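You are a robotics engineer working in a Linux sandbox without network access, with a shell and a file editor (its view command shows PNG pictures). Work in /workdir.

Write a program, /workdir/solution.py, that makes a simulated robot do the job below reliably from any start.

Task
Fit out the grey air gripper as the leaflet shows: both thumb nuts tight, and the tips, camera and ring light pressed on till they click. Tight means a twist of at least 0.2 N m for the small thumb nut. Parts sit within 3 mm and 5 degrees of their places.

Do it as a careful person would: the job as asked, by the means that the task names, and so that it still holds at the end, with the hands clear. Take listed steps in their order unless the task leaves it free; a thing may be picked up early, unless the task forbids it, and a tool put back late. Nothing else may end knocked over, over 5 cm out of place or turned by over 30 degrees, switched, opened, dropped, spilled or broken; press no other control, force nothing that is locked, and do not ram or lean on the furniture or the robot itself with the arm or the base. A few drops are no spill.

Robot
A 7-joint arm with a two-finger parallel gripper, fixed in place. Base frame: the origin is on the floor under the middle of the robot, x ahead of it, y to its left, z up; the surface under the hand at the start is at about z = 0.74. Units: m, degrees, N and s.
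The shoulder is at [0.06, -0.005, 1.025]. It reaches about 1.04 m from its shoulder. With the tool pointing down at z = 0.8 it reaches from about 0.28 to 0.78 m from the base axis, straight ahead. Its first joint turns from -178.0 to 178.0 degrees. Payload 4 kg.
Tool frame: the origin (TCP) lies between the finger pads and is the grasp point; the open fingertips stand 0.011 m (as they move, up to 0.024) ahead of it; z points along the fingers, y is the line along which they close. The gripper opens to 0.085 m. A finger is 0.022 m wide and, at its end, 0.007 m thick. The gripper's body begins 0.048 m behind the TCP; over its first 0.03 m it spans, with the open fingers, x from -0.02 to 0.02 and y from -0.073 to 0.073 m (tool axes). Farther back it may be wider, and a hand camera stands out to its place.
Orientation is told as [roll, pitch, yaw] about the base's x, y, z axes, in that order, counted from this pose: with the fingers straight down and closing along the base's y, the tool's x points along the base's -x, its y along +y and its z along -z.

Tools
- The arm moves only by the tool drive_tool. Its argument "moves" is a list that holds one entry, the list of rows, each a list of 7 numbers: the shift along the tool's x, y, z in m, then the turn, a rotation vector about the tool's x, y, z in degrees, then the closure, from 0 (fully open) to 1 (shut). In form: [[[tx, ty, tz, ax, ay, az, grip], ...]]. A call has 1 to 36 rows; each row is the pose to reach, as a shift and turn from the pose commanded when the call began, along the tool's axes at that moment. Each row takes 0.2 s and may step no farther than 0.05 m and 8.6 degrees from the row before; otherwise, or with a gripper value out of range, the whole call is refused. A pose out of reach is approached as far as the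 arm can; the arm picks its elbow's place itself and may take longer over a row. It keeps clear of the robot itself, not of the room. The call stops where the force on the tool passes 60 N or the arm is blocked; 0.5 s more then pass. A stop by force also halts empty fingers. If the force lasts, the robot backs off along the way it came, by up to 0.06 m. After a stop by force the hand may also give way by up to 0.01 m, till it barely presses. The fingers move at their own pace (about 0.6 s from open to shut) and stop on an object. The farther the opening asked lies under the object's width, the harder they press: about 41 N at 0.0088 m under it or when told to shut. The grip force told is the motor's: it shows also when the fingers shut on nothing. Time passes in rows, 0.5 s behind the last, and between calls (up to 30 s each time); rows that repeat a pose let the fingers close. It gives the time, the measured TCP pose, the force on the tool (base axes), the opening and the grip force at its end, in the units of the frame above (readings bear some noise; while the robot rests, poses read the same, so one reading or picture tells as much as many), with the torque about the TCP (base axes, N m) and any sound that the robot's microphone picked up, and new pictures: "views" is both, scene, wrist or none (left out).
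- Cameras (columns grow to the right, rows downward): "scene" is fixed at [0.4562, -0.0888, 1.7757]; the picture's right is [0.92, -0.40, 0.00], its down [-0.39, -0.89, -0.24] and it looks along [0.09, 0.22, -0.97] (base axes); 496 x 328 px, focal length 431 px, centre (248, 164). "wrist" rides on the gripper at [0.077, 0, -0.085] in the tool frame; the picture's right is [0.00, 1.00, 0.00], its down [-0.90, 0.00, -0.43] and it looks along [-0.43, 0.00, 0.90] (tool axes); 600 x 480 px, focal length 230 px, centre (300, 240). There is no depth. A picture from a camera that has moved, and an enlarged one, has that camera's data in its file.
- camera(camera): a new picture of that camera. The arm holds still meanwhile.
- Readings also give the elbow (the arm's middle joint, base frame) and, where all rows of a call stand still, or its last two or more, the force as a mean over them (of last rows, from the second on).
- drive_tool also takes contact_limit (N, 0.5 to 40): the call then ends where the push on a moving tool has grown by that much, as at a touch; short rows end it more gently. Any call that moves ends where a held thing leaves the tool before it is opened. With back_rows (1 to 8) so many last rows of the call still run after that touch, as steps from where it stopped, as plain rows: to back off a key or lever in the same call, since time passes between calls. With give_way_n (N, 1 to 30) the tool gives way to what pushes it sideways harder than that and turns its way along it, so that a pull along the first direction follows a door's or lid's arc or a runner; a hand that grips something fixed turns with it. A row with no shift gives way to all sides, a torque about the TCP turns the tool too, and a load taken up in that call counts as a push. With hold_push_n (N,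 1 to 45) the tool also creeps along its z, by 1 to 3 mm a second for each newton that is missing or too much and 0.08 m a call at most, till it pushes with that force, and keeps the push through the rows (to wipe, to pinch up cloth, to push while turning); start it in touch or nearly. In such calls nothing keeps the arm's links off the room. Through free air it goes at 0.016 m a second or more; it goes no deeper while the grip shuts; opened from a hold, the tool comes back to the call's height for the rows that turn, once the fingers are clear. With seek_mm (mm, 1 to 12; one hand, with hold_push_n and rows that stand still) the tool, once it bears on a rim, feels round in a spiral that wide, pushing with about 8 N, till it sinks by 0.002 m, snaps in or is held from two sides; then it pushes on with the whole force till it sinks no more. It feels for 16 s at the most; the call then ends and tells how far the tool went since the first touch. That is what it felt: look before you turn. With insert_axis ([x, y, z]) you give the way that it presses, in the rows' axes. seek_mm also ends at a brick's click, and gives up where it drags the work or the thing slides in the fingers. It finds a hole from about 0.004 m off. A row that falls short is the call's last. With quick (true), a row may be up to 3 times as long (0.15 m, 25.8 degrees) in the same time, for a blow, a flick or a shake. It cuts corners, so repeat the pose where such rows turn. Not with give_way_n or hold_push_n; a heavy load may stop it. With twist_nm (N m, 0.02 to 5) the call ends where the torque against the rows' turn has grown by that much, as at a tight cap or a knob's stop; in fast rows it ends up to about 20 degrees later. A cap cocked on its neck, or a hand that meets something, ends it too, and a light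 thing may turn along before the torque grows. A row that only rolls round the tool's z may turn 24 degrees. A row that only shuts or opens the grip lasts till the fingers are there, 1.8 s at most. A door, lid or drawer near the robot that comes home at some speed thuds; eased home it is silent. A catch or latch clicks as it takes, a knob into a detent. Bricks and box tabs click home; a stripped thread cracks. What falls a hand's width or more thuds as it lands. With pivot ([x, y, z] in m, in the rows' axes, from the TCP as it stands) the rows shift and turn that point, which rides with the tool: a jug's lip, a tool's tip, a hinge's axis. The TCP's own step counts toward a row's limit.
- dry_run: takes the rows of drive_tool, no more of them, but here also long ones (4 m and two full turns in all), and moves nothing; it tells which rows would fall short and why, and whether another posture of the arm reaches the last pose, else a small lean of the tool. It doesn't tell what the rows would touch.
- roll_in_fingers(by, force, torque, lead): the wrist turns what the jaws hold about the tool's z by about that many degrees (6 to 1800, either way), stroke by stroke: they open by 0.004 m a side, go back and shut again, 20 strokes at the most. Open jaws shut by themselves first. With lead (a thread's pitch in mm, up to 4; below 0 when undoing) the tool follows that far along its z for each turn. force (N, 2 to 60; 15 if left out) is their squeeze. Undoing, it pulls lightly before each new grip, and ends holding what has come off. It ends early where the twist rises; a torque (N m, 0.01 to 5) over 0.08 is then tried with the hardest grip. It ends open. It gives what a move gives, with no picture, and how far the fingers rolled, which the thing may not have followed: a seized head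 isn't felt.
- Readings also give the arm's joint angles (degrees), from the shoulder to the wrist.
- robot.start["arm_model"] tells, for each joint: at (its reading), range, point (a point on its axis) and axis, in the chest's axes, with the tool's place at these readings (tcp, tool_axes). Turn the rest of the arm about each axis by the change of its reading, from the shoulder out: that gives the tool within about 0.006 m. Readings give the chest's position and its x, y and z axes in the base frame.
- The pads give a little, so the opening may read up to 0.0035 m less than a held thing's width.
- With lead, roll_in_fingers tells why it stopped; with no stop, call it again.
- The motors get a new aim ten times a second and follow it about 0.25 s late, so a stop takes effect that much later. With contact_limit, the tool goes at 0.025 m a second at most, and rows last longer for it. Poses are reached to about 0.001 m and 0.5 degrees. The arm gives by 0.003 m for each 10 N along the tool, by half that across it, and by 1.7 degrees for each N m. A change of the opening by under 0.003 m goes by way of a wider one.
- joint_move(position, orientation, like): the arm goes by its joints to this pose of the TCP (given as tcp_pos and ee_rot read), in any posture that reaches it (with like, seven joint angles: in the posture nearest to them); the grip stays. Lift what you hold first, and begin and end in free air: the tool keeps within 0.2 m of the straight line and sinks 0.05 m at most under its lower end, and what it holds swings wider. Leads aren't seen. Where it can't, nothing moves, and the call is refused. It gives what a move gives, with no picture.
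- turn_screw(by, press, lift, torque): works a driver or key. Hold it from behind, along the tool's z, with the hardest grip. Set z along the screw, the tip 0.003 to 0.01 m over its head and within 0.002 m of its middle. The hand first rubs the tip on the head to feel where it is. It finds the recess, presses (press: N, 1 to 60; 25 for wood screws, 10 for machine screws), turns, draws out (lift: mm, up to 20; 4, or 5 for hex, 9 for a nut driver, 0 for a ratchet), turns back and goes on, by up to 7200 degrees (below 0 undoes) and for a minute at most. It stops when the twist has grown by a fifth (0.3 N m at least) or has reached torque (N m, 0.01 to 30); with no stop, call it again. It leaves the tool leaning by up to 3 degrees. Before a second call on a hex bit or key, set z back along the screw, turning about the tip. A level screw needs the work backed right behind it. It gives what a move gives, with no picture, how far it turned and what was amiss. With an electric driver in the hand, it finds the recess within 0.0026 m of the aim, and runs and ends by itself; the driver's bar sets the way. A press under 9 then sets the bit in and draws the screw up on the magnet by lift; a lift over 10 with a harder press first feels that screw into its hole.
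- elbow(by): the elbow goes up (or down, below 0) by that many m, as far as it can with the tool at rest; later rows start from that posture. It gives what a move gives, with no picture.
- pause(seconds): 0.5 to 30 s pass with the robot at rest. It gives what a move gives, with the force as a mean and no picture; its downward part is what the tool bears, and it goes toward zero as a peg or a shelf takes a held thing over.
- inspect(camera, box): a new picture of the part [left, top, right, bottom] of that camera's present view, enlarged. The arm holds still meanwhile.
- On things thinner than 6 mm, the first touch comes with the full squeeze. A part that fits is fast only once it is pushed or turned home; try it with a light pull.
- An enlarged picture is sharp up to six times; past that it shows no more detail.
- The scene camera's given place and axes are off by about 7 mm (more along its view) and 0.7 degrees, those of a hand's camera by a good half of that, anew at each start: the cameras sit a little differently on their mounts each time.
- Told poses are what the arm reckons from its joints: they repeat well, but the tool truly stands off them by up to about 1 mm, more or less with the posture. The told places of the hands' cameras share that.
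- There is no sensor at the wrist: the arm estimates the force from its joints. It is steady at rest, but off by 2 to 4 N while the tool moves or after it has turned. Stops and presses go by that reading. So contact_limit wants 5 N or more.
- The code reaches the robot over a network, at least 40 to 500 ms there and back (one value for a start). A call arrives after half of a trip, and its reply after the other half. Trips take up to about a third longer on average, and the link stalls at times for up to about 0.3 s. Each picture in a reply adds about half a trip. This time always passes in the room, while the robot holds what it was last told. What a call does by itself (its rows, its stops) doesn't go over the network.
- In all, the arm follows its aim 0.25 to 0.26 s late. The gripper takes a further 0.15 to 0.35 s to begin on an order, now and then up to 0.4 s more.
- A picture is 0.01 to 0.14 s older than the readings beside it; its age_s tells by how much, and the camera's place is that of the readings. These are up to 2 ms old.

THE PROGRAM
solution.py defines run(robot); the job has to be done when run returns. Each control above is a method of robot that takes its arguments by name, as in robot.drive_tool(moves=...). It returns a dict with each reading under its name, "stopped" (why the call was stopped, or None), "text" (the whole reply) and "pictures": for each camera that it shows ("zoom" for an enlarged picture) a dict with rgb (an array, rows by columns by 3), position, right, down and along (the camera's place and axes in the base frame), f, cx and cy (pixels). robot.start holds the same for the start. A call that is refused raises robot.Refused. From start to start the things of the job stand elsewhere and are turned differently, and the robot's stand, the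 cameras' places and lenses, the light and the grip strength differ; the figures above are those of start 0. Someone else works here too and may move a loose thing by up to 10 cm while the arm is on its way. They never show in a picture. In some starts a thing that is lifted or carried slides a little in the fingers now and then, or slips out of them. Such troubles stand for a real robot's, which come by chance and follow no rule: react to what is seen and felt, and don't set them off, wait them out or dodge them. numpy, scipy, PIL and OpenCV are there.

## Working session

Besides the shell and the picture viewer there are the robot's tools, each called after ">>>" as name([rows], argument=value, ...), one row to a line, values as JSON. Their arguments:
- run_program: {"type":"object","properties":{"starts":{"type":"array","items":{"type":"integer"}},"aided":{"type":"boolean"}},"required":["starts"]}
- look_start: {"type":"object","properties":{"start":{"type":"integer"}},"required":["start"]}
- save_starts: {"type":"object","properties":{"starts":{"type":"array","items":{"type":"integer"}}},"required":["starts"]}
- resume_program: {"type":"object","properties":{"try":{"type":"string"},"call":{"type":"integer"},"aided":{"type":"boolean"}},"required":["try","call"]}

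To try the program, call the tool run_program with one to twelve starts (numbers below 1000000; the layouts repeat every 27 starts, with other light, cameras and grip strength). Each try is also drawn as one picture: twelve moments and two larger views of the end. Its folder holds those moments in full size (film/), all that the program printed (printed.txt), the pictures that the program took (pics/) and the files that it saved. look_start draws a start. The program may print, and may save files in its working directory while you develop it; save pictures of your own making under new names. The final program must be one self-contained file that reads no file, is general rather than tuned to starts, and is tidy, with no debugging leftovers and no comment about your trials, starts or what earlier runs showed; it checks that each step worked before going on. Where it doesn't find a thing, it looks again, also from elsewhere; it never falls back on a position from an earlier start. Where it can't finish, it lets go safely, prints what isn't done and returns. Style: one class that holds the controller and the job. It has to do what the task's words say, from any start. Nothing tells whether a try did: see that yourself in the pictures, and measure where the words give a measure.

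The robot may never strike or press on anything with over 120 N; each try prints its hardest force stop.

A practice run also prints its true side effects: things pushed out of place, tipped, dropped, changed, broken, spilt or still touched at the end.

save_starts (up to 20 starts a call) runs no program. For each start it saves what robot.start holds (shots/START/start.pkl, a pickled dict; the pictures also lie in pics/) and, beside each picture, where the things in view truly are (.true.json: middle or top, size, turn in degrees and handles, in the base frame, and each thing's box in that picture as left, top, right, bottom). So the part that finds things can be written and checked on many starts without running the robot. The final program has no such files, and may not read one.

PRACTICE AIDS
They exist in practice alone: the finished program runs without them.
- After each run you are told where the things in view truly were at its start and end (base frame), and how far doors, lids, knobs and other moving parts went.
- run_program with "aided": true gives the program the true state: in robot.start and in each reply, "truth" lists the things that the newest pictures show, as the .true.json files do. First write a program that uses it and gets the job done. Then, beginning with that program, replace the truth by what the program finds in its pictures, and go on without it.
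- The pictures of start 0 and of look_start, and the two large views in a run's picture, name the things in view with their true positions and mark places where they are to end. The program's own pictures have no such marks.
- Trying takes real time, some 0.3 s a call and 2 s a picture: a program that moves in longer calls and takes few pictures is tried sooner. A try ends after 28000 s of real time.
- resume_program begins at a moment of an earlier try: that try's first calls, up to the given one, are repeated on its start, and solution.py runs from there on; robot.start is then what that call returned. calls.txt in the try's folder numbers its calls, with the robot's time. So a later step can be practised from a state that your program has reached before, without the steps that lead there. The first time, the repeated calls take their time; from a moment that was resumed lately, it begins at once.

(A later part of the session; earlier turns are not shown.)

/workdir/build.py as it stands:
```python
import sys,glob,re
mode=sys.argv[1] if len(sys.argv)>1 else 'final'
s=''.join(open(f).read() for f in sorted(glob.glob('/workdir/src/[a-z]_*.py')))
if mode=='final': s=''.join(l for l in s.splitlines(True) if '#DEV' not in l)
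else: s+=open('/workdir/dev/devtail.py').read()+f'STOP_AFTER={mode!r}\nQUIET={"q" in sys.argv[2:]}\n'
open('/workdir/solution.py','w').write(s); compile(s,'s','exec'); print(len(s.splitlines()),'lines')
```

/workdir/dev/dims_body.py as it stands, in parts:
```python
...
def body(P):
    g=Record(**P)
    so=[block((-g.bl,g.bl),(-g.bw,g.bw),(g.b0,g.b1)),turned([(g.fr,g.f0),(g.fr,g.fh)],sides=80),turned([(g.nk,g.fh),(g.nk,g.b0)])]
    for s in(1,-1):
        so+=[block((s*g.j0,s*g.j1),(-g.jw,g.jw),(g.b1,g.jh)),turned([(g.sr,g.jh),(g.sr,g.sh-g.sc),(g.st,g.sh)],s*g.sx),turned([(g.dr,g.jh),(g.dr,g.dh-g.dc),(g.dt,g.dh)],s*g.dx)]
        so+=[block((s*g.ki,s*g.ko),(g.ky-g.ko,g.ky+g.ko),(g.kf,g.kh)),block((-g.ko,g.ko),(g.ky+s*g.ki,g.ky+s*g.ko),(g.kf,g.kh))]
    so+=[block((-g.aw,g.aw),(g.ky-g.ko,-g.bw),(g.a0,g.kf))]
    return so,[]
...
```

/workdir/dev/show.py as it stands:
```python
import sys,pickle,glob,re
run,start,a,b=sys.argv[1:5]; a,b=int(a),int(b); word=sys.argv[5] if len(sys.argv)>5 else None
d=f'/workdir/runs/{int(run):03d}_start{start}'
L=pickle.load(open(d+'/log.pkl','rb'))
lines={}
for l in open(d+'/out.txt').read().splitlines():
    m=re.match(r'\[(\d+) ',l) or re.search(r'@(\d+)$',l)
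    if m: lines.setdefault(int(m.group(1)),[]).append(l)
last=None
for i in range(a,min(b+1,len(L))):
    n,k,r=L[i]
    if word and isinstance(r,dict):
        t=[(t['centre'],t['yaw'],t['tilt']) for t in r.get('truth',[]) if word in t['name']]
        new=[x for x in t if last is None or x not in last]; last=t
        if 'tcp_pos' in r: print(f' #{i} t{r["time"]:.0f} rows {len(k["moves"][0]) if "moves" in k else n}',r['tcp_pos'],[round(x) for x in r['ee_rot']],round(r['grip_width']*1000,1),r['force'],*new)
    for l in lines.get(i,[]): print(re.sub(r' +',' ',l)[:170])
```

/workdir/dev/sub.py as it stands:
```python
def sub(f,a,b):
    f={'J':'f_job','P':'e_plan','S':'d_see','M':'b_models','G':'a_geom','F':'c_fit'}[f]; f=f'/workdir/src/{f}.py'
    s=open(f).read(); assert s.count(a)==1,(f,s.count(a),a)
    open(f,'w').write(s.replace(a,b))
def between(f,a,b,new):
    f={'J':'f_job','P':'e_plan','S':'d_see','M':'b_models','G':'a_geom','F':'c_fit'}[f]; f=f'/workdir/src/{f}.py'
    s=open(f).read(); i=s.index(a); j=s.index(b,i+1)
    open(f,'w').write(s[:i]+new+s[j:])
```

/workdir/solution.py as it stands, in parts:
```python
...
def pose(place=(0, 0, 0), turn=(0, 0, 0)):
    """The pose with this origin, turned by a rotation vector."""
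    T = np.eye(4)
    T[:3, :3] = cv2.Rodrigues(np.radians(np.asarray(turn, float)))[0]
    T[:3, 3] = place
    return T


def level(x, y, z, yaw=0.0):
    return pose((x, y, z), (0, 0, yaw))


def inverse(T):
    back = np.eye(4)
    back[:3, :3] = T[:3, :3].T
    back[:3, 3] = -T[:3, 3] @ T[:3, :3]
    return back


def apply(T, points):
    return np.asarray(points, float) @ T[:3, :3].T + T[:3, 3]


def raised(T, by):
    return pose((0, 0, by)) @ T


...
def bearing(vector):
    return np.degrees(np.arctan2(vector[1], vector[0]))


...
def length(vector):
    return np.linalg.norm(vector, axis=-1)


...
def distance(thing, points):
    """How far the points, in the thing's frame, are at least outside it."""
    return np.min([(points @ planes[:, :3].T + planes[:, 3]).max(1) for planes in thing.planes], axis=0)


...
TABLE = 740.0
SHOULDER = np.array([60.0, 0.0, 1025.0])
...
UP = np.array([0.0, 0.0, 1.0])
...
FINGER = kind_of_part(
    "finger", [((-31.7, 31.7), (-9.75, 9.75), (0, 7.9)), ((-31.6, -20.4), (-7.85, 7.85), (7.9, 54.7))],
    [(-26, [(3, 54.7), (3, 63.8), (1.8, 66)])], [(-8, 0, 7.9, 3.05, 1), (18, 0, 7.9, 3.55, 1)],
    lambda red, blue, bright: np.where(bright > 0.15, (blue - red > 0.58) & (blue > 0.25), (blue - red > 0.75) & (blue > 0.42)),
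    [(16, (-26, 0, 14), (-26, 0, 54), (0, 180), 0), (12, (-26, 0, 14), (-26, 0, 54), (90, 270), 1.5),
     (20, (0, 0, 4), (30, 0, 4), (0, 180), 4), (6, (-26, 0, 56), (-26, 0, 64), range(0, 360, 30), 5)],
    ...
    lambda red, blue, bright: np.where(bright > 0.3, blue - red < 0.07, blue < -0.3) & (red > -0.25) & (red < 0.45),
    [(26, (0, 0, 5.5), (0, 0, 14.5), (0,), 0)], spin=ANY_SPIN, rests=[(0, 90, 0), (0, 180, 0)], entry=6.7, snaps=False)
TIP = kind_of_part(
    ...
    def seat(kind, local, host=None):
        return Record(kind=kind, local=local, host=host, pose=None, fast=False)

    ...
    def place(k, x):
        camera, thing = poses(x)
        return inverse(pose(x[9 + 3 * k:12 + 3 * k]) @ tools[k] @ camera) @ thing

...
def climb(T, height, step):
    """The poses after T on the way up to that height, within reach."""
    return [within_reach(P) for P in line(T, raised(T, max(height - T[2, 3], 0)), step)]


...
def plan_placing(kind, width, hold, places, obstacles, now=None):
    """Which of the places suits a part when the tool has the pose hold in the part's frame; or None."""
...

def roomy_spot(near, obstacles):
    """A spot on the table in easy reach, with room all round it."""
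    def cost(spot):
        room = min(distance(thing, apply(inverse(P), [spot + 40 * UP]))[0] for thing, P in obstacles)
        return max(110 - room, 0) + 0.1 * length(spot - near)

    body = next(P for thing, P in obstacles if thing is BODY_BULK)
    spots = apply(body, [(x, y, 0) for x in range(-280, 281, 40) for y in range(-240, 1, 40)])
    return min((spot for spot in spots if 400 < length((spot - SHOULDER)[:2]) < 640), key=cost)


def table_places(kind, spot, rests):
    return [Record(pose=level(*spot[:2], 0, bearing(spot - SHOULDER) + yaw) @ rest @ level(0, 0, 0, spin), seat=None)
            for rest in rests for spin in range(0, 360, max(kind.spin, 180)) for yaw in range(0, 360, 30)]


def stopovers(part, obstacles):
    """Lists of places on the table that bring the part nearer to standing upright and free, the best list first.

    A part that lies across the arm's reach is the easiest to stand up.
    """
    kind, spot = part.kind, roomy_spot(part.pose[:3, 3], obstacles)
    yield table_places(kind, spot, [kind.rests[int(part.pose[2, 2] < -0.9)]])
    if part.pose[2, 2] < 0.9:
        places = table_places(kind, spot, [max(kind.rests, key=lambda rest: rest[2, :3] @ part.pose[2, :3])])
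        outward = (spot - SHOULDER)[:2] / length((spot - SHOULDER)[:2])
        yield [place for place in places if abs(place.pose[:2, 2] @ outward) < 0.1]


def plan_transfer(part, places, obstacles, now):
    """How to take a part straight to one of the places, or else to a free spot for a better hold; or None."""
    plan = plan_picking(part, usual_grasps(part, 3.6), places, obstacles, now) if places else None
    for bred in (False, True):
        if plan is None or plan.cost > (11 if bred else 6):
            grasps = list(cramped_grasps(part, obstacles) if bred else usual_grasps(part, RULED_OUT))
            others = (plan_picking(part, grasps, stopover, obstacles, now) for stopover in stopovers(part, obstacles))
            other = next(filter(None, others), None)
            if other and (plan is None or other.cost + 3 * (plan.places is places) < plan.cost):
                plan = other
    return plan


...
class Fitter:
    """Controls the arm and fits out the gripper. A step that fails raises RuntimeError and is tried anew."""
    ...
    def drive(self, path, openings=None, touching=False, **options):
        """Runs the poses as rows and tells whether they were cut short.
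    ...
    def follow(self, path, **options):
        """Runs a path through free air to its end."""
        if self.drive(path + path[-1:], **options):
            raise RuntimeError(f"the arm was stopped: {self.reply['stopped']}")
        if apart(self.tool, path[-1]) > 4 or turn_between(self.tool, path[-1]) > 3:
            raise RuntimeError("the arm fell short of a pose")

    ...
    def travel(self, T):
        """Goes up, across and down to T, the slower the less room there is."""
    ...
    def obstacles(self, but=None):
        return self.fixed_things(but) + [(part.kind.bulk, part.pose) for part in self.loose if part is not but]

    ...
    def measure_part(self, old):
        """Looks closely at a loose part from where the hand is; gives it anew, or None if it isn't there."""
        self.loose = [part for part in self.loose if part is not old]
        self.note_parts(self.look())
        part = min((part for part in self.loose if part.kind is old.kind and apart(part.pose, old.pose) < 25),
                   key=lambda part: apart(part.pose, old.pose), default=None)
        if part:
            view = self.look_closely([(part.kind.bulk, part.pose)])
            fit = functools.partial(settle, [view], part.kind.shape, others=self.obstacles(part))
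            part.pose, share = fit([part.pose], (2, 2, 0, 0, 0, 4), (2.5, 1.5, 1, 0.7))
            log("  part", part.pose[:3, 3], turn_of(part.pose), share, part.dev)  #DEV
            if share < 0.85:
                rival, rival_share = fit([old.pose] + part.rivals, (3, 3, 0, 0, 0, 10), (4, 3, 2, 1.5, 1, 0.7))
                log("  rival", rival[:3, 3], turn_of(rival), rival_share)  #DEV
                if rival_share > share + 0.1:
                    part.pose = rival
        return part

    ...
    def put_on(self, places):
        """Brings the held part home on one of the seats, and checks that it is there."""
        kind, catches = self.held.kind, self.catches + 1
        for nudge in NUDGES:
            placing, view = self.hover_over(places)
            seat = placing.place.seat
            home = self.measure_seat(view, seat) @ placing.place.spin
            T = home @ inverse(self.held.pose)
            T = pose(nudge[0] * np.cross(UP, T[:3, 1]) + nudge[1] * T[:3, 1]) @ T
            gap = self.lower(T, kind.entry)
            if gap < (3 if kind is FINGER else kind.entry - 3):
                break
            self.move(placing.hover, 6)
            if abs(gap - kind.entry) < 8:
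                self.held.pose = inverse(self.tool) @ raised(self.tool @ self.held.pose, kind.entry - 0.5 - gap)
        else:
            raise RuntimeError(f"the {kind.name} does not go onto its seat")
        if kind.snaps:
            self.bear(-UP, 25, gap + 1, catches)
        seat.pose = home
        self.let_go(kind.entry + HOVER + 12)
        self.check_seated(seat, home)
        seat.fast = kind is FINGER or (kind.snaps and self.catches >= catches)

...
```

>>> run_program(starts=[33,28,34,36,38,40,42,46,30,29,45,27], aided=true)

```text
start 33: the program ran to its end; ended at 613 s after 252 calls; force stops 0; side effects: none; picture: runs/026_start33/film.png
truly, at the start (base frame, m): gripper finger middle [0.48, 0.201, 0.773], turned 118.0 degrees; gripper finger middle [0.731, -0.151, 0.773], turned -71.0 degrees; small thumb nut middle [0.675, 0.4, 0.747], turned -97.0 degrees; rubber tip middle [0.737, 0.31, 0.753], turned 93.0 degrees; small thumb nut middle [0.549, -0.053, 0.747], turned 165.0 degrees; rubber tip middle [0.553, 0.052, 0.753], turned -179.0 degrees; small camera middle [0.652, 0.153, 0.767], turned -131.0 degrees; ring light middle [0.578, -0.246, 0.746], turned 20.0 degrees
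truly, at the end (base frame, m): gripper finger middle [0.6, 0.149, 0.868], turned 92.0 degrees; gripper finger middle [0.6, 0.053, 0.868], turned -89.0 degrees; small thumb nut middle [0.6, 0.166, 0.85], turned -73.0 degrees; rubber tip middle [0.601, 0.123, 0.903], turned 66.0 degrees; small thumb nut middle [0.6, 0.034, 0.85], turned 142.0 degrees; rubber tip middle [0.599, 0.079, 0.903], turned -161.0 degrees; small camera middle [0.538, 0.1, 0.823], turned -90.0 degrees; ring light middle [0.538, 0.1, 0.842], turned 21.0 degrees; leaflet middle [0.92, 0.046, 0.873], turned -85.0 degrees
The air gripper is fitted out.

start 28: the program ran to its end; ended at 628 s after 298 calls; force stops 0; side effects: none; picture: runs/026_start28/film.png
truly, at the start (base frame, m): gripper finger middle [0.431, 0.318, 0.773], turned -54.0 degrees; gripper finger middle [0.429, 0.071, 0.773], turned 169.0 degrees; small thumb nut middle [0.768, 0.326, 0.747], turned 119.0 degrees; rubber tip middle [0.492, 0.131, 0.753], turned 46.0 degrees; small thumb nut middle [0.519, 0.207, 0.747], turned 151.0 degrees; rubber tip middle [0.457, -0.073, 0.753], turned 42.0 degrees; small camera middle [0.581, 0.471, 0.767], turned -59.0 degrees; ring light middle [0.62, -0.006, 0.746], turned 12.0 degrees
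truly, at the end (base frame, m): gripper finger middle [0.6, 0.052, 0.868], turned -91.0 degrees; gripper finger middle [0.6, 0.148, 0.868], turned 90.0 degrees; small thumb nut middle [0.6, 0.034, 0.85], turned 114.0 degrees; rubber tip middle [0.6, 0.078, 0.903], turned 46.0 degrees; small thumb nut middle [0.6, 0.166, 0.85], turned 131.0 degrees; rubber tip middle [0.6, 0.122, 0.903], turned 43.0 degrees; small camera middle [0.538, 0.1, 0.823], turned -89.0 degrees; ring light middle [0.538, 0.1, 0.842], turned 46.0 degrees; leaflet middle [0.855, 0.054, 0.873], turned -75.0 degrees
The air gripper is fitted out.

start 34: the program ran to its end; ended at 545 s after 221 calls; force stops 0; side effects: none; picture: runs/026_start34/film.png
truly, at the start (base frame, m): gripper finger middle [0.746, 0.137, 0.773], turned -147.0 degrees; gripper finger middle [0.815, -0.181, 0.773], turned -69.0 degrees; small thumb nut middle [0.558, -0.073, 0.747], turned -39.0 degrees; rubber tip middle [0.445, -0.048, 0.753], turned -22.0 degrees; small thumb nut middle [0.574, 0.139, 0.747], turned -6.0 degrees; rubber tip middle [0.549, -0.017, 0.753], turned -33.0 degrees; small camera middle [0.574, 0.229, 0.767], turned -101.0 degrees; ring light middle [0.671, -0.12, 0.746], turned -54.0 degrees
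truly, at the end (base frame, m): gripper finger middle [0.65, -0.048, 0.868], turned -90.0 degrees; gripper finger middle [0.65, 0.049, 0.868], turned 90.0 degrees; small thumb nut middle [0.65, -0.066, 0.85], turned -65.0 degrees; rubber tip middle [0.65, 0.023, 0.903], turned -33.0 degrees; small thumb nut middle [0.65, 0.066, 0.85], turned -28.0 degrees; rubber tip middle [0.65, -0.022, 0.903], turned -34.0 degrees; small camera middle [0.588, 0.0, 0.823], turned -90.0 degrees; ring light middle [0.588, 0.0, 0.842], turned -10.0 degrees; leaflet middle [0.966, 0.012, 0.873], turned -89.0 degrees
The air gripper is fitted out.

start 36: the program ran to its end; ended at 842 s after 382 calls; force stops 0; side effects: none; picture: runs/026_start36/film.png
truly, at the start (base frame, m): gripper finger middle [0.612, 0.321, 0.773], turned 11.0 degrees; gripper finger middle [0.597, -0.222, 0.773], turned -61.0 degrees; small thumb nut middle [0.515, 0.037, 0.747], turned 45.0 degrees; rubber tip middle [0.63, 0.276, 0.753], turned 40.0 degrees; small thumb nut middle [0.513, 0.154, 0.747], turned -27.0 degrees; rubber tip middle [0.539, -0.011, 0.753], turned -171.0 degrees; small camera middle [0.58, 0.125, 0.767], turned -168.0 degrees; ring light middle [0.477, -0.292, 0.746], turned -16.0 degrees
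truly, at the end (base frame, m): gripper finger middle [0.65, 0.098, 0.868], turned 90.0 degrees; gripper finger middle [0.65, 0.002, 0.868], turned -90.0 degrees; small thumb nut middle [0.65, -0.016, 0.85], turned -8.0 degrees; rubber tip middle [0.65, 0.072, 0.903], turned -161.0 degrees; small thumb nut middle [0.65, 0.116, 0.85], turned -24.0 degrees; rubber tip middle [0.65, 0.028, 0.903], turned -170.0 degrees; small camera middle [0.588, 0.05, 0.823], turned -180.0 degrees; ring light middle [0.588, 0.05, 0.842], turned -18.0 degrees; leaflet middle [0.875, 0.084, 0.873], turned -74.0 degrees
Setback: the thumb nut left the fingers @144
Setback: the thumb nut sits badly in the fingers @168
Setback: the fingers missed the rubber tip @283
The air gripper is fitted out.

start 38: the program ran to its end; ended at 642 s after 293 calls; force stops 0; side effects: none; picture: runs/026_start38/film.png
truly, at the start (base frame, m): gripper finger middle [0.665, -0.255, 0.773], turned -67.0 degrees; gripper finger middle [0.54, -0.336, 0.773], turned -48.0 degrees; small thumb nut middle [0.561, 0.061, 0.747], turned -178.0 degrees; rubber tip middle [0.542, -0.115, 0.753], turned -123.0 degrees; small thumb nut middle [0.566, -0.483, 0.747], turned 141.0 degrees; rubber tip middle [0.481, -0.29, 0.753], turned 127.0 degrees; small camera middle [0.663, -0.095, 0.767], turned 50.0 degrees; ring light middle [0.364, -0.181, 0.746], turned 79.0 degrees
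truly, at the end (base frame, m): gripper finger middle [0.6, -0.248, 0.868], turned -91.0 degrees; gripper finger middle [0.6, -0.152, 0.868], turned 89.0 degrees; small thumb nut middle [0.6, -0.134, 0.85], turned 114.0 degrees; rubber tip middle [0.6, -0.178, 0.903], turned -152.0 degrees; small thumb nut middle [0.6, -0.266, 0.85], turned 129.0 degrees; rubber tip middle [0.6, -0.222, 0.903], turned 126.0 degrees; small camera middle [0.538, -0.2, 0.823], turned -180.0 degrees; ring light middle [0.538, -0.2, 0.842], turned 67.0 degrees; leaflet middle [0.871, -0.312, 0.873], turned -73.0 degrees
Setback: the thumb nut left the fingers @71
Setback: the thumb nut left the fingers @127
Setback: the thumb nut left the fingers @143
The air gripper is fitted out.

start 40: the program ran to its end; ended at 553 s after 233 calls; force stops 0; side effects: none; picture: runs/026_start40/film.png
truly, at the start (base frame, m): gripper finger middle [0.748, 0.217, 0.773], turned -25.0 degrees; gripper finger middle [0.448, 0.08, 0.773], turned 112.0 degrees; small thumb nut middle [0.62, 0.338, 0.747], turned -132.0 degrees; rubber tip middle [0.658, -0.08, 0.753], turned 124.0 degrees; small thumb nut middle [0.664, -0.3, 0.747], turned 104.0 degrees; rubber tip middle [0.583, -0.142, 0.753], turned -65.0 degrees; small camera middle [0.59, 0.141, 0.767], turned -64.0 degrees; ring light middle [0.72, -0.117, 0.746], turned 152.0 degrees
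truly, at the end (base frame, m): gripper finger middle [0.65, 0.002, 0.868], turned -90.0 degrees; gripper finger middle [0.65, 0.099, 0.868], turned 90.0 degrees; small thumb nut middle [0.65, 0.116, 0.85], turned -156.0 degrees; rubber tip middle [0.65, 0.028, 0.903], turned 121.0 degrees; small thumb nut middle [0.65, -0.016, 0.85], turned 29.0 degrees; rubber tip middle [0.65, 0.073, 0.903], turned -64.0 degrees; small camera middle [0.588, 0.05, 0.823], turned 0.0 degrees; ring light middle [0.588, 0.05, 0.842], turned 169.0 degrees; leaflet middle [0.93, -0.081, 0.873], turned -103.0 degrees
The air gripper is fitted out.

start 42: the program ran to its end; ended at 825 s after 480 calls; force stops 0; side effects: none; picture: runs/026_start42/film.png
truly, at the start (base frame, m): gripper finger middle [0.68, -0.231, 0.773], turned 111.0 degrees; gripper finger middle [0.42, -0.325, 0.773], turned 138.0 degrees; small thumb nut middle [0.736, 0.215, 0.747], turned -166.0 degrees; rubber tip middle [0.446, 0.035, 0.753], turned -129.0 degrees; small thumb nut middle [0.505, -0.058, 0.747], turned 125.0 degrees; rubber tip middle [0.717, -0.157, 0.753], turned 146.0 degrees; small camera middle [0.779, 0.137, 0.767], turned -154.0 degrees; ring light middle [0.515, -0.24, 0.746], turned -8.0 degrees
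truly, at the end (base frame, m): gripper finger middle [0.6, -0.052, 0.868], turned 90.0 degrees; gripper finger middle [0.6, -0.148, 0.868], turned -90.0 degrees; small thumb nut middle [0.6, -0.165, 0.85], turned 55.0 degrees; rubber tip middle [0.446, 0.035, 0.753], turned -129.0 degrees; small thumb nut middle [0.6, -0.034, 0.85], turned 96.0 degrees; rubber tip middle [0.717, -0.157, 0.753], turned 146.0 degrees; small camera middle [0.779, 0.137, 0.767], turned -154.0 degrees; ring light middle [0.515, -0.24, 0.746], turned -8.0 degrees
Setback: the thumb nut left the fingers @111
Setback: the thumb nut is not on its seat @170
Setback: no thumb nut was found @195
Setback: no thumb nut was found @218
Setback: no thumb nut was found @243
Setback: no thumb nut was found @267
Setback: no thumb nut was found @292
Setback: no thumb nut was found @316
Setback: no thumb nut was found @339
Setback: no thumb nut was found @364
Setback: no thumb nut was found @387
Setback: no thumb nut was found @412
Setback: no thumb nut was found @436
Setback: no thumb nut was found @460
ile "solution.py", line 1281, in choose
    parts = self.search(kind)
  File "solution.py", line 1179, in search
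    self.note_parts(self.look())
                    ~~~~~~~~~^^
  File "solution.py", line 1079, in look
    return self.wrist_view(self.robot.camera(camera="wrist")["pictures"]["wrist"])
                           ~~~~~~~~~~~~~~~~~^^^^^^^^^^^^^^^^
  File "solution.py", line 1601, in f
    if len(_LOG) > MAX_CALLS or _time.process_time() > 900: raise Exception('dev limit')
                                                            ^^^^^^^^^^^^^^^^^^^^^^^^^^^^
Exception: dev limit

start 46: the program ran to its end; ended at 610 s after 259 calls; force stops 0; side effects: none; picture: runs/026_start46/film.png
truly, at the start (base frame, m): gripper finger middle [0.637, 0.314, 0.773], turned 125.0 degrees; gripper finger middle [0.559, 0.095, 0.773], turned 19.0 degrees; small thumb nut middle [0.56, 0.246, 0.747], turned -180.0 degrees; rubber tip middle [0.412, 0.237, 0.753], turned 138.0 degrees; small thumb nut middle [0.644, -0.05, 0.747], turned 161.0 degrees; rubber tip middle [0.62, -0.008, 0.753], turned -75.0 degrees; small camera middle [0.641, 0.229, 0.767], turned 157.0 degrees; ring light middle [0.533, -0.086, 0.746], turned 99.0 degrees
truly, at the end (base frame, m): gripper finger middle [0.65, 0.149, 0.868], turned 90.0 degrees; gripper finger middle [0.65, 0.053, 0.868], turned -90.0 degrees; small thumb nut middle [0.65, 0.166, 0.85], turned -175.0 degrees; rubber tip middle [0.65, 0.122, 0.903], turned 140.0 degrees; small thumb nut middle [0.65, 0.034, 0.85], turned 131.0 degrees; rubber tip middle [0.65, 0.078, 0.903], turned -75.0 degrees; small camera middle [0.588, 0.1, 0.823], turned -179.0 degrees; ring light middle [0.588, 0.1, 0.842], turned 101.0 degrees; leaflet middle [0.882, 0.149, 0.873], turned -83.0 degrees
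Setback: the finger left the fingers @27
Setback: the camera left the fingers @211
The air gripper is fitted out.

start 30: the program ran to its end; ended at 691 s after 279 calls; force stops 0; side effects: none; picture: runs/026_start30/film.png
truly, at the start (base frame, m): gripper finger middle [0.568, 0.287, 0.773], turned -144.0 degrees; gripper finger middle [0.499, -0.153, 0.773], turned -76.0 degrees; small thumb nut middle [0.714, 0.067, 0.747], turned -29.0 degrees; rubber tip middle [0.382, 0.002, 0.753], turned 30.0 degrees; small thumb nut middle [0.534, -0.017, 0.747], turned 110.0 degrees; rubber tip middle [0.673, -0.168, 0.753], turned 152.0 degrees; small camera middle [0.498, 0.198, 0.767], turned -115.0 degrees; ring light middle [0.405, -0.11, 0.746], turned 78.0 degrees
truly, at the end (base frame, m): gripper finger middle [0.6, -0.051, 0.868], turned 91.0 degrees; gripper finger middle [0.6, -0.148, 0.868], turned -90.0 degrees; small thumb nut middle [0.6, -0.166, 0.85], turned -46.0 degrees; rubber tip middle [0.6, -0.077, 0.903], turned 32.0 degrees; small thumb nut middle [0.6, -0.034, 0.85], turned 95.0 degrees; rubber tip middle [0.6, -0.122, 0.903], turned -163.0 degrees; small camera middle [0.538, -0.1, 0.823], turned -90.0 degrees; ring light middle [0.538, -0.1, 0.842], turned 76.0 degrees
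The air gripper is fitted out.

start 29: the program ran to its end; ended at 607 s after 299 calls; force stops 0; side effects: none; picture: runs/026_start29/film.png
truly, at the start (base frame, m): gripper finger middle [0.69, 0.369, 0.773], turned -33.0 degrees; gripper finger middle [0.595, -0.076, 0.773], turned -153.0 degrees; small thumb nut middle [0.729, -0.033, 0.747], turned 59.0 degrees; rubber tip middle [0.529, 0.235, 0.753], turned 132.0 degrees; small thumb nut middle [0.501, 0.122, 0.747], turned 85.0 degrees; rubber tip middle [0.546, 0.076, 0.753], turned -88.0 degrees; small camera middle [0.394, 0.166, 0.767], turned -142.0 degrees; ring light middle [0.585, -0.154, 0.746], turned -174.0 degrees
truly, at the end (base frame, m): gripper finger middle [0.65, 0.098, 0.868], turned 90.0 degrees; gripper finger middle [0.65, 0.002, 0.868], turned -90.0 degrees; small thumb nut middle [0.65, -0.016, 0.85], turned 71.0 degrees; rubber tip middle [0.65, 0.028, 0.903], turned 132.0 degrees; small thumb nut middle [0.65, 0.116, 0.85], turned 63.0 degrees; rubber tip middle [0.65, 0.072, 0.903], turned -58.0 degrees; small camera middle [0.588, 0.05, 0.823], turned -89.0 degrees; ring light middle [0.588, 0.05, 0.842], turned -175.0 degrees; leaflet middle [0.885, 0.085, 0.873], turned -96.0 degrees
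The air gripper is fitted out.

start 45: the program ran to its end; ended at 548 s after 219 calls; force stops 0; side effects: none; picture: runs/026_start45/film.png
truly, at the start (base frame, m): gripper finger middle [0.535, -0.009, 0.773], turned 124.0 degrees; gripper finger middle [0.459, -0.303, 0.773], turned -59.0 degrees; small thumb nut middle [0.653, 0.114, 0.747], turned 73.0 degrees; rubber tip middle [0.607, 0.007, 0.753], turned -81.0 degrees; small thumb nut middle [0.638, -0.327, 0.747], turned -39.0 degrees; rubber tip middle [0.613, -0.383, 0.753], turned 86.0 degrees; small camera middle [0.721, 0.127, 0.767], turned 18.0 degrees; ring light middle [0.417, -0.172, 0.746], turned -167.0 degrees
truly, at the end (base frame, m): gripper finger middle [0.6, -0.052, 0.868], turned 90.0 degrees; gripper finger middle [0.6, -0.147, 0.868], turned -91.0 degrees; small thumb nut middle [0.6, -0.034, 0.85], turned 48.0 degrees; rubber tip middle [0.6, -0.078, 0.904], turned -84.0 degrees; small thumb nut middle [0.6, -0.166, 0.85], turned -51.0 degrees; rubber tip middle [0.601, -0.121, 0.903], turned 86.0 degrees; small camera middle [0.538, -0.1, 0.823], turned 0.0 degrees; ring light middle [0.538, -0.1, 0.842], turned -170.0 degrees; leaflet middle [0.899, -0.192, 0.873], turned -84.0 degrees
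The air gripper is fitted out.

start 27: the program ran to its end; ended at 787 s after 358 calls; force stops 0; side effects: none; picture: runs/026_start27/film.png
truly, at the start (base frame, m): gripper finger middle [0.683, 0.259, 0.773], turned -82.0 degrees; gripper finger middle [0.566, 0.021, 0.773], turned 177.0 degrees; small thumb nut middle [0.564, 0.263, 0.747], turned -162.0 degrees; rubber tip middle [0.714, -0.039, 0.753], turned -61.0 degrees; small thumb nut middle [0.54, 0.188, 0.747], turned -49.0 degrees; rubber tip middle [0.619, -0.194, 0.753], turned 126.0 degrees; small camera middle [0.447, 0.341, 0.767], turned 51.0 degrees; ring light middle [0.679, -0.21, 0.746], turned 17.0 degrees
truly, at the end (base frame, m): gripper finger middle [0.65, 0.003, 0.868], turned -89.0 degrees; gripper finger middle [0.65, 0.099, 0.868], turned 90.0 degrees; small thumb nut middle [0.65, -0.016, 0.85], turned -156.0 degrees; rubber tip middle [0.65, 0.073, 0.903], turned 66.0 degrees; small thumb nut middle [0.65, 0.116, 0.85], turned -67.0 degrees; rubber tip middle [0.649, 0.029, 0.903], turned 126.0 degrees; small camera middle [0.588, 0.05, 0.823], turned 90.0 degrees; ring light middle [0.588, 0.05, 0.842], turned 17.0 degrees; leaflet middle [0.936, 0.077, 0.873], turned -76.0 degrees
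Setback: the finger left the fingers @27
Setback: the finger left the fingers @40
Setback: the fingers missed the rubber tip @244
Setback: the camera left the fingers @299
The air gripper is fitted out.
```

```bash
cd /workdir/dev; grep -c "z1\]$" /tmp/lying0.txt; grep -v "z1\]$" /tmp/lying0.txt; python show.py 26 42 108 113 nut;  python show.py 26 42 114 172 | cut -c1-140; python show.py 26 42 158 170 nut | grep '#'; echo; python show.py 26 36 144 200 | cut -c1-140;  python show.py 26 36 156 176 nut | grep '#'; grep -c "pop" ../runs/026_start*/out.txt | grep -v ":0"
```

```text
20
finger [ 0.    1.   -0.03] [-242.   35.]: [7s c3 h2.1 w12 0>4 z-0] [0s c3 h2.1 w12 2>2 z-0] [1s c3 h2.1 w12 2>2 z-0] [1s c3 h2.1 w12 2>2 z-0] [1s c3 h2.1 w12 2>2 z-0]
finger [ 0.   -1.   -0.03] [-162.   52.]: [1s c4 h2.1 w12 2>2 z-0] [1s c3 h2.1 w12 2>2 z-0] [1s c3 h2.1 w12 2>2 z-0] [1s c3 h2.1 w12 2>2 z-0] [1s c3 h2.1 w12 2>2 z-0]
thumb nut [-1.  0.  0.] [111. -66.]: [1s c3 h0.0 w26 30>30 z0] [1s c1 h0.0 w26 0>0 z0] [1s c1 h0.0 w26 0>0 z0] [1s c1 h0.0 w26 0>0 z0] [1s c1 h0.0 w26 0>0 z0]
rubber tip [-1.  0.  0.] [-130.   57.]: [0s c0 h0.0 w15 0>0 z0] [0s c1 h0.0 w15 0>0 z0] [0s c1 h0.0 w15 0>0 z0] [0s c1 h0.0 w15 0>0 z0] [0s c1 h0.0 w15 0>0 z0]
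ring light [-1.  0.  0.] [-197.  -30.]: [0s c0 h0.0 w44 0>0 z0] [1s c1 h0.0 w44 0>0 z0] [2s c1 h0.0 w44 0>0 z0] [1s c1 h0.0 w44 0>0 z0] [1s c1 h0.0 w44 0>0 z0]
ring light [-0.  0. -1.] [214.  89.]: [9s c7 h1.7 w44 45>45 z0] [3s c1 h0.0 w44 0>0 z0] [3s c1 h0.0 w44 0>0 z0] [2s c1 h0.0 w44 0>0 z0] [3s c1 h0.0 w44 0>0 z0]
ring light [-0.  0. -1.] [182.  93.]: [9s c7 h1.7 w44 45>45 z0] [5s c1 h0.0 w44 0>0 z0] [5s c1 h0.0 w44 0>0 z0] [4s c1 h0.0 w44 0>0 z0] [4s c1 h0.0 w44 0>0 z0]
 #108 t285 rows 2 [0.7333, 0.2155, 0.7676] [0, 7, 163] 36.3 [-0.1, 0.5, -0.2] ([0.736, 0.215, 0.747], -166.0, 0) ([0.6, -0.034, 0.85], 96.0, 0)
 #109 t287 rows 1 [0.7334, 0.2155, 0.7678] [0, 7, 163] 25.9 [-0.1, 0.5, -0.1] ([0.736, 0.215, 0.748], -166.0, 0)
[109 287s] grip 25.90 [-0.18 0.92 0.36] [-0.1, 0.5, -0.1]
 #110 t289 rows 7 [0.7338, 0.2142, 0.8003] [0, 7, 163] 25.9 [0.0, 0.4, -1.3] ([0.736, 0.213, 0.78], -166.0, 0)
 #111 t291 rows 19 [0.721, 0.1676, 0.9634] [0, 7, 158] 0.0 [1.5, -1.5, 0.7] ([0.708, 0.117, 0.747], 101.0, 180)
[111 291s] ! ['heard: thud', 'stopped in row 9: the held thing left the tool; the commanded pose is now the measured one']
Setback: the thumb nut left the fingers @111
 #112 t292 rows 1 [0.7204, 0.1718, 0.9631] [0, 7, 158] 0.0 [0.1, 1.2, 0.3]
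 #113 t293 rows 1 [0.7205, 0.1718, 0.9631] [0, 7, 158] 5.9 [0.1, 1.2, 0.5]
[117 298s] pick thumb nut [708.24 116.18 740. ] cost 0.21 w 26 lean 0.00 roll -24.95 room 6.00 [0. 0. 3.] [0. 0. 3.] direct
[122 304s] part [710.32 115.32 740. ] [ 0. 0. -1.37] 0.85 (0.93, 0.86)
[122 304s] rival [708.42 115.92 754.9 ] [ 0.56 180. -0. ] 0.90
[125 311s] grip 25.90 [ 0.38 -0.82 0.27] [0.7, 0.2, 1.4]
[129 319s] held [1.21 0.65 0.29] [ 0. -0.29 -0. ] 0.83
[129 319s] seat [-0.03 0.09 -0.01] -0.07 0.66
[131 322s] lower [0.29 0.71 6.32] [-0.5, -0.3, 0.3] True 0
[134 325s] held [-0.24 -0.04 0.12] [ 0. -0.13 -0. ] 0.86
[134 325s] seat [ 0.27 -0.06 -0.08] -0.15 0.68
[136 329s] lower [ 0.24 -0.67 6.25] [-0.9, -0.5, 0.5] True 0
[139 332s] held [-0.1 -0.01 0.12] [-0. 0.16 -0. ] 0.83
[139 332s] seat [ 0.15 0.14 -0.1 ] -0.16 0.66
[141 335s] lower [0.84 0.02 6. ] [-0.1, 0.3, 1.0] True 0
[144 338s] held [0.1 0.01 0.15] [ 0. 0.23 -0. ] 0.85
[144 338s] seat [-0.06 0.11 0.02] -0.11 0.67
[146 342s] lower [ 0.12 -0.4 5.93] [-0.8, 0.7, 0.4] True 0
[149 345s] held [ 0.07 -0.01 0.15] [ 0. -0.07 0. ] 0.84
[149 345s] seat [-0.1 0.14 -0.03] -0.12 0.66
[151 348s] lower [0.82 0. 5.9 ] [-0.8, -0.5, 0.7] True 0
[154 351s] held [0.09 0.02 0.16] [-0. -0.01 0. ] 0.85
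[154 351s] seat [ 0.1 -0.13 -0.1 ] -0.12 0.66
[156 355s] lower [-0.03 0.29 5.92] [-0.6, 0.2, 0.1] True 0
[159 358s] held [0.09 0. 0.16] [-0. 0.06 -0. ] 0.86
[159 358s] seat [ 0.15 -0.1 -0.08] -0.07 0.66
[161 362s] lower [ 0.1 -0.24 -6.27] [0.5, -0.1, 1.7] False 0
[165 366s] seated [-0.19 0.16 -1.62] 0.00 0.53
[169 372s] seat [-0.25 -0.14 -0.04] -0.31 0.67
[170 372s] seated [-0.18 0.65 -3.14] 0.00 0.37
Setback: the thumb nut is not on its seat @170
 #158 t358 rows 3 [0.6, -0.1658, 0.9022] [0, 0, 120] 25.9 [-0.1, 0.1, -1.9] ([0.599, -0.163, 0.882], 55.0, 180) ([0.6, -0.034, 0.85], 96.0, 0)
 #160 t360 rows 3 [0.6007, -0.167, 0.8865] [0, 0, 119] 25.9 [-0.6, -0.2, -0.6] ([0.6, -0.165, 0.866], 55.0, 179)
 #161 t362 rows 9 [0.6013, -0.1679, 0.8711] [0, 0, 120] 25.9 [0.5, -0.1, 1.7] ([0.6, -0.165, 0.851], 55.0, 180)
 #162 t363 rows 1 [0.6013, -0.1679, 0.8712] [0, 0, 120] 25.9 [0.4, -0.4, 1.3]
 #163 t364 rows 1 [0.6013, -0.1679, 0.8713] [0, 0, 120] 33.7 [0.3, -0.2, 1.7] ([0.6, -0.165, 0.85], 55.0, 180)
 #164 t366 rows 5 [0.6014, -0.1675, 0.9081] [0, 0, 120] 33.7 [1.1, 0.6, 0.4]
 #166 t370 rows 15 [0.6, -0.1663, 0.9481] [0, 0, 34] 33.7 [0.2, 2.3, 0.5]
 #167 t371 rows 3 [0.5992, -0.1662, 0.9026] [0, 0, 34] 33.7 [0.1, 2.5, 0.6]
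 #168 t372 rows 1 [0.5992, -0.1662, 0.9027] [0, 0, 34] 33.7 [-0.2, 2.5, 0.7]

[144 344s] ! ['stopped in row 8: the held thing left the tool; the commanded pose is now the measured one']
Setback: the thumb nut left the fingers @144
[150 354s] pick thumb nut [501.92 154.16 740. ] cost 0.18 w 26 lean 0.00 roll -108.90 room 6.00 [0. 0. 3.] [0. 0. 3.] direct
[155 360s] part [501.56 154.61 740. ] [0. 0. 1.41] 0.60 (0.91, 0.74)
[155 360s] rival [501.55 154.61 740. ] [0. 0. 0.11] 0.58
[158 368s] grip 25.10 [ 0.54 -0.31 0.27] [0.4, 0.5, 0.4]
[162 375s] held [-0.07 -1.29 0.06] [-0. -1.37 -0. ] 0.41
[162 375s] held again [-5.02 -0.58 -0.04] [ -0.02 -27.92 0. ] 0.55
[165 379s] held [-0.04 -0.19 -0.1 ] [-0. -0.67 0. ] 0.52
[165 379s] held again [-3.04 0.1 -2.02] [ -0.06 -16.38 0.01] 0.59
[168 384s] held [-0.13 0.12 -0.19] [-0. -0.71 0. ] 0.57
[168 384s] held again [-2.95 0.07 1.91] [-0.1 -7.47 0. ] 0.60
Setback: the thumb nut sits badly in the fingers @168
[179 406s] pick thumb nut [456.18 123.74 740. ] cost 0.21 w 26 lean 0.00 roll -107.56 room 6.00 [0. 0. 3.] [0. 0. 3.] direct
[184 412s] part [455.55 122.84 740. ] [0. 0. 5.35] 1.00 (0.91, 0.93)
[187 421s] grip 25.90 [ 0.25 -0.24 0.37] [0.1, -1.6, 0.1]
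[191 428s] held [0.29 0.27 0.04] [ 0. -0.16 -0. ] 0.99
[191 428s] seat [ 0.14 -0.11 -0.02] -0.02 0.99
[193 433s] lower [-0.37 -0.37 -0.42] [-0.6, -0.7, 1.1] True 0
[197 437s] seated [-0.33 -0.06 -0.56] 0.00 0.99
 #156 t366 rows 12 [0.5016, 0.1547, 0.7702] [0, 0, 90] 36.5 [-0.7, -1.0, 0.5] ([0.65, -0.016, 0.85], -8.0, 0) ([0.503, 0.154, 0.751], -21.0, 42)
 #157 t367 rows 2 [0.5022, 0.1545, 0.7678] [0, 0, 90] 36.5 [0.3, 0.1, 0.4]
 #158 t368 rows 1 [0.5021, 0.1543, 0.7678] [0, 0, 91] 25.1 [0.4, 0.5, 0.4] ([0.504, 0.154, 0.751], -22.0, 44)
 #159 t371 rows 8 [0.5011, 0.1552, 0.8001] [0, 0, 91] 25.1 [-0.2, 0.8, -1.9] ([0.503, 0.155, 0.783], -22.0, 44)
 #160 t374 rows 11 [0.6497, 0.1149, 0.9215] [0, 0, 90] 25.1 [-0.8, 0.5, -1.1] ([0.652, 0.115, 0.904], -23.0, 44)
 #161 t375 rows 2 [0.6496, 0.116, 0.9018] [0, 0, 90] 25.1 [0.0, 1.0, 0.0] ([0.651, 0.116, 0.885], -23.0, 44)
 #163 t378 rows 6 [0.6493, 0.1243, 0.922] [0, 28, 90] 25.1 [-0.1, 0.8, -0.7] ([0.651, 0.116, 0.907], 3.0, 48)
 #164 t379 rows 2 [0.6496, 0.1239, 0.9009] [0, 28, 90] 25.1 [-1.0, 0.5, -0.6] ([0.651, 0.116, 0.886], 3.0, 48)
 #166 t382 rows 7 [0.643, 0.1273, 0.9217] [0, 44, 120] 25.1 [-1.7, 2.2, -1.2] ([0.65, 0.118, 0.91], 49.0, 55)
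 #167 t384 rows 2 [0.6432, 0.1257, 0.8976] [0, 44, 120] 25.1 [-2.0, 1.0, -1.4] ([0.651, 0.116, 0.886], 49.0, 56)
 #169 t386 rows 1 [0.6432, 0.1257, 0.8977] [0, 44, 120] 25.1 [-1.8, 1.0, -1.4]
 #170 t388 rows 8 [0.4521, 0.1446, 0.9182] [0, 52, 78] 24.8 [-0.2, 1.9, 0.7] ([0.451, 0.131, 0.908], 13.0, 59)
 #171 t390 rows 5 [0.4527, 0.144, 0.79] [0, 52, 78] 24.8 [0.0, 2.4, 0.7] ([0.452, 0.13, 0.78], 13.0, 60)
 #172 t393 rows 12 [0.4529, 0.1442, 0.7632] [0, 52, 78] 24.8 [0.1, 0.1, 1.3] ([0.452, 0.13, 0.753], 13.0, 60)
 #173 t394 rows 1 [0.4529, 0.1442, 0.7632] [0, 52, 78] 24.8 [0.0, 0.2, 1.0]
 #174 t396 rows 1 [0.4529, 0.1442, 0.7632] [0, 52, 78] 34.0 [0.3, -0.1, 0.8] ([0.453, 0.125, 0.75], 0.0, 22)
 #175 t397 rows 4 [0.4526, 0.1443, 0.7936] [0, 52, 78] 34.0 [-0.7, -0.2, -1.0] ([0.456, 0.123, 0.747], 0.0, 0)
 #176 t402 rows 17 [0.4521, 0.1442, 0.9901] [0, 52, 78] 34.0 [-0.7, -0.8, -1.4]
../runs/026_start27/out.txt:1
../runs/026_start29/out.txt:1
../runs/026_start33/out.txt:2
../runs/026_start36/out.txt:1
../runs/026_start40/out.txt:1
```

```bash
cd /workdir/dev && python - <<'E'
from sub import *
sub('M','rests=[(0, 90, 0), (0, 180, 0)], entry=6.7','rests=[(0, 90, 0), (0, 180, 0), (0, 44, 0)], entry=6.7')
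sub('J','if share < 0.85:','if share < 0.93:')
sub('J','if rival_share > share + 0.1:','if rival_share > share + 0.02:')
sub('J','''            if gap < (3 if kind is FINGER else kind.entry - 3):
''','''            if gap < -4:
                raise RuntimeError(f"the {kind.name} does not bear on its seat")
            if gap < (3 if kind is FINGER else kind.entry - 3):
''')
between('P','def roomy_spot','def plan_transfer','''def roomy_spot(near, obstacles):
    """A spot on the table in easy reach, with room all round it; the first obstacle is the body."""
    def cost(spot):
        room = min(distance(thing, apply(inverse(P), [spot + 40 * UP]))[0] for thing, P in obstacles)
        return max(110 - room, 0) + 0.1 * length(spot - near)

    spots = apply(obstacles[0][1], [(x, y, 0) for x in range(-280, 281, 40) for y in range(-240, 1, 40)])
    return min((spot for spot in spots if 400 < length((spot - SHOULDER)[:2]) < 640), key=cost)


def table_places(kind, spot, rests):
    return [Record(pose=level(*spot[:2], 0, bearing(spot - SHOULDER) + yaw) @ rest @ level(0, 0, 0, spin), seat=None)
            for rest in rests for spin in range(0, 360, max(kind.spin, 180)) for yaw in range(0, 360, 30)]


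def stopovers(part, obstacles):
    """Lists of places on the table that bring the part nearer to standing upright and free, the best list first.

    A part that lies across the arm's reach, with its top away from the body, is the easiest to stand up.
    """
    kind, spot = part.kind, roomy_spot(part.pose[:3, 3], obstacles)
    yield table_places(kind, spot, [kind.rests[int(part.pose[2, 2] < -0.9)]])
    if part.pose[2, 2] < 0.9:
        places = table_places(kind, spot, [max(kind.rests, key=lambda rest: rest[2, :3] @ part.pose[2, :3])])
        across = np.cross(UP, spot - SHOULDER) / length((spot - SHOULDER)[:2])
        across *= np.sign(across @ (spot - obstacles[0][1][:3, 3]))
        best = max(place.pose[:3, 2] @ across for place in places)
        yield [place for place in places if place.pose[:3, 2] @ across > best - 0.01]


''')
E
cat > x_drop.py <<'E'

# ---- dev: drops on purpose
MAX_CALLS = 900
SETBACKS_ALLOWED = 24
_pick = Fitter.pick
_count = {}
def _dropping_pick(self, kind):
    places = _pick(self, kind)
    rng = np.random.default_rng(int(self.reply['time'] * 1000))
    key = (kind.name, sum(seat.fast for seat in self.seats))
    if key not in _count and places[0].seat:
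        _count[key] = 1
        T = raised(self.aim, rng.uniform(10, 140))
        self.follow(climb(self.aim, T[2, 3], 20))
        if T[2, 3] > TABLE + 170 and rng.random() < OVER_BODY:
            goal = plan_placing(kind, self.held.width, inverse(self.held.pose), places, self.obstacles(), self.tool).hover
            f = rng.uniform(0.6, 1)
            self.travel(pose((1 - f) * (self.aim - goal)[:3, 3] * (1, 1, 0) + 15 * UP) @ goal)
        self.held = None
        w = self.width
        self.drive([self.aim @ pose((3 * k, 0, 0), (0, 3 * k, 0)) for k in range(1, 6)], [w + 3] * 5)
        raise RuntimeError('TEST DROP ' + kind.name)
    return places
Fitter.pick = _dropping_pick
OVER_BODY = 0
E
cd .. && python build.py full q && cat dev/x_drop.py >> solution.py; cd dev;  export OMP_NUM_THREADS=1 OPENBLAS_NUM_THREADS=1 && (nohup python t_lying.py 0 > /tmp/lying0.txt 2>&1 &)
```

```text
1622 lines
```

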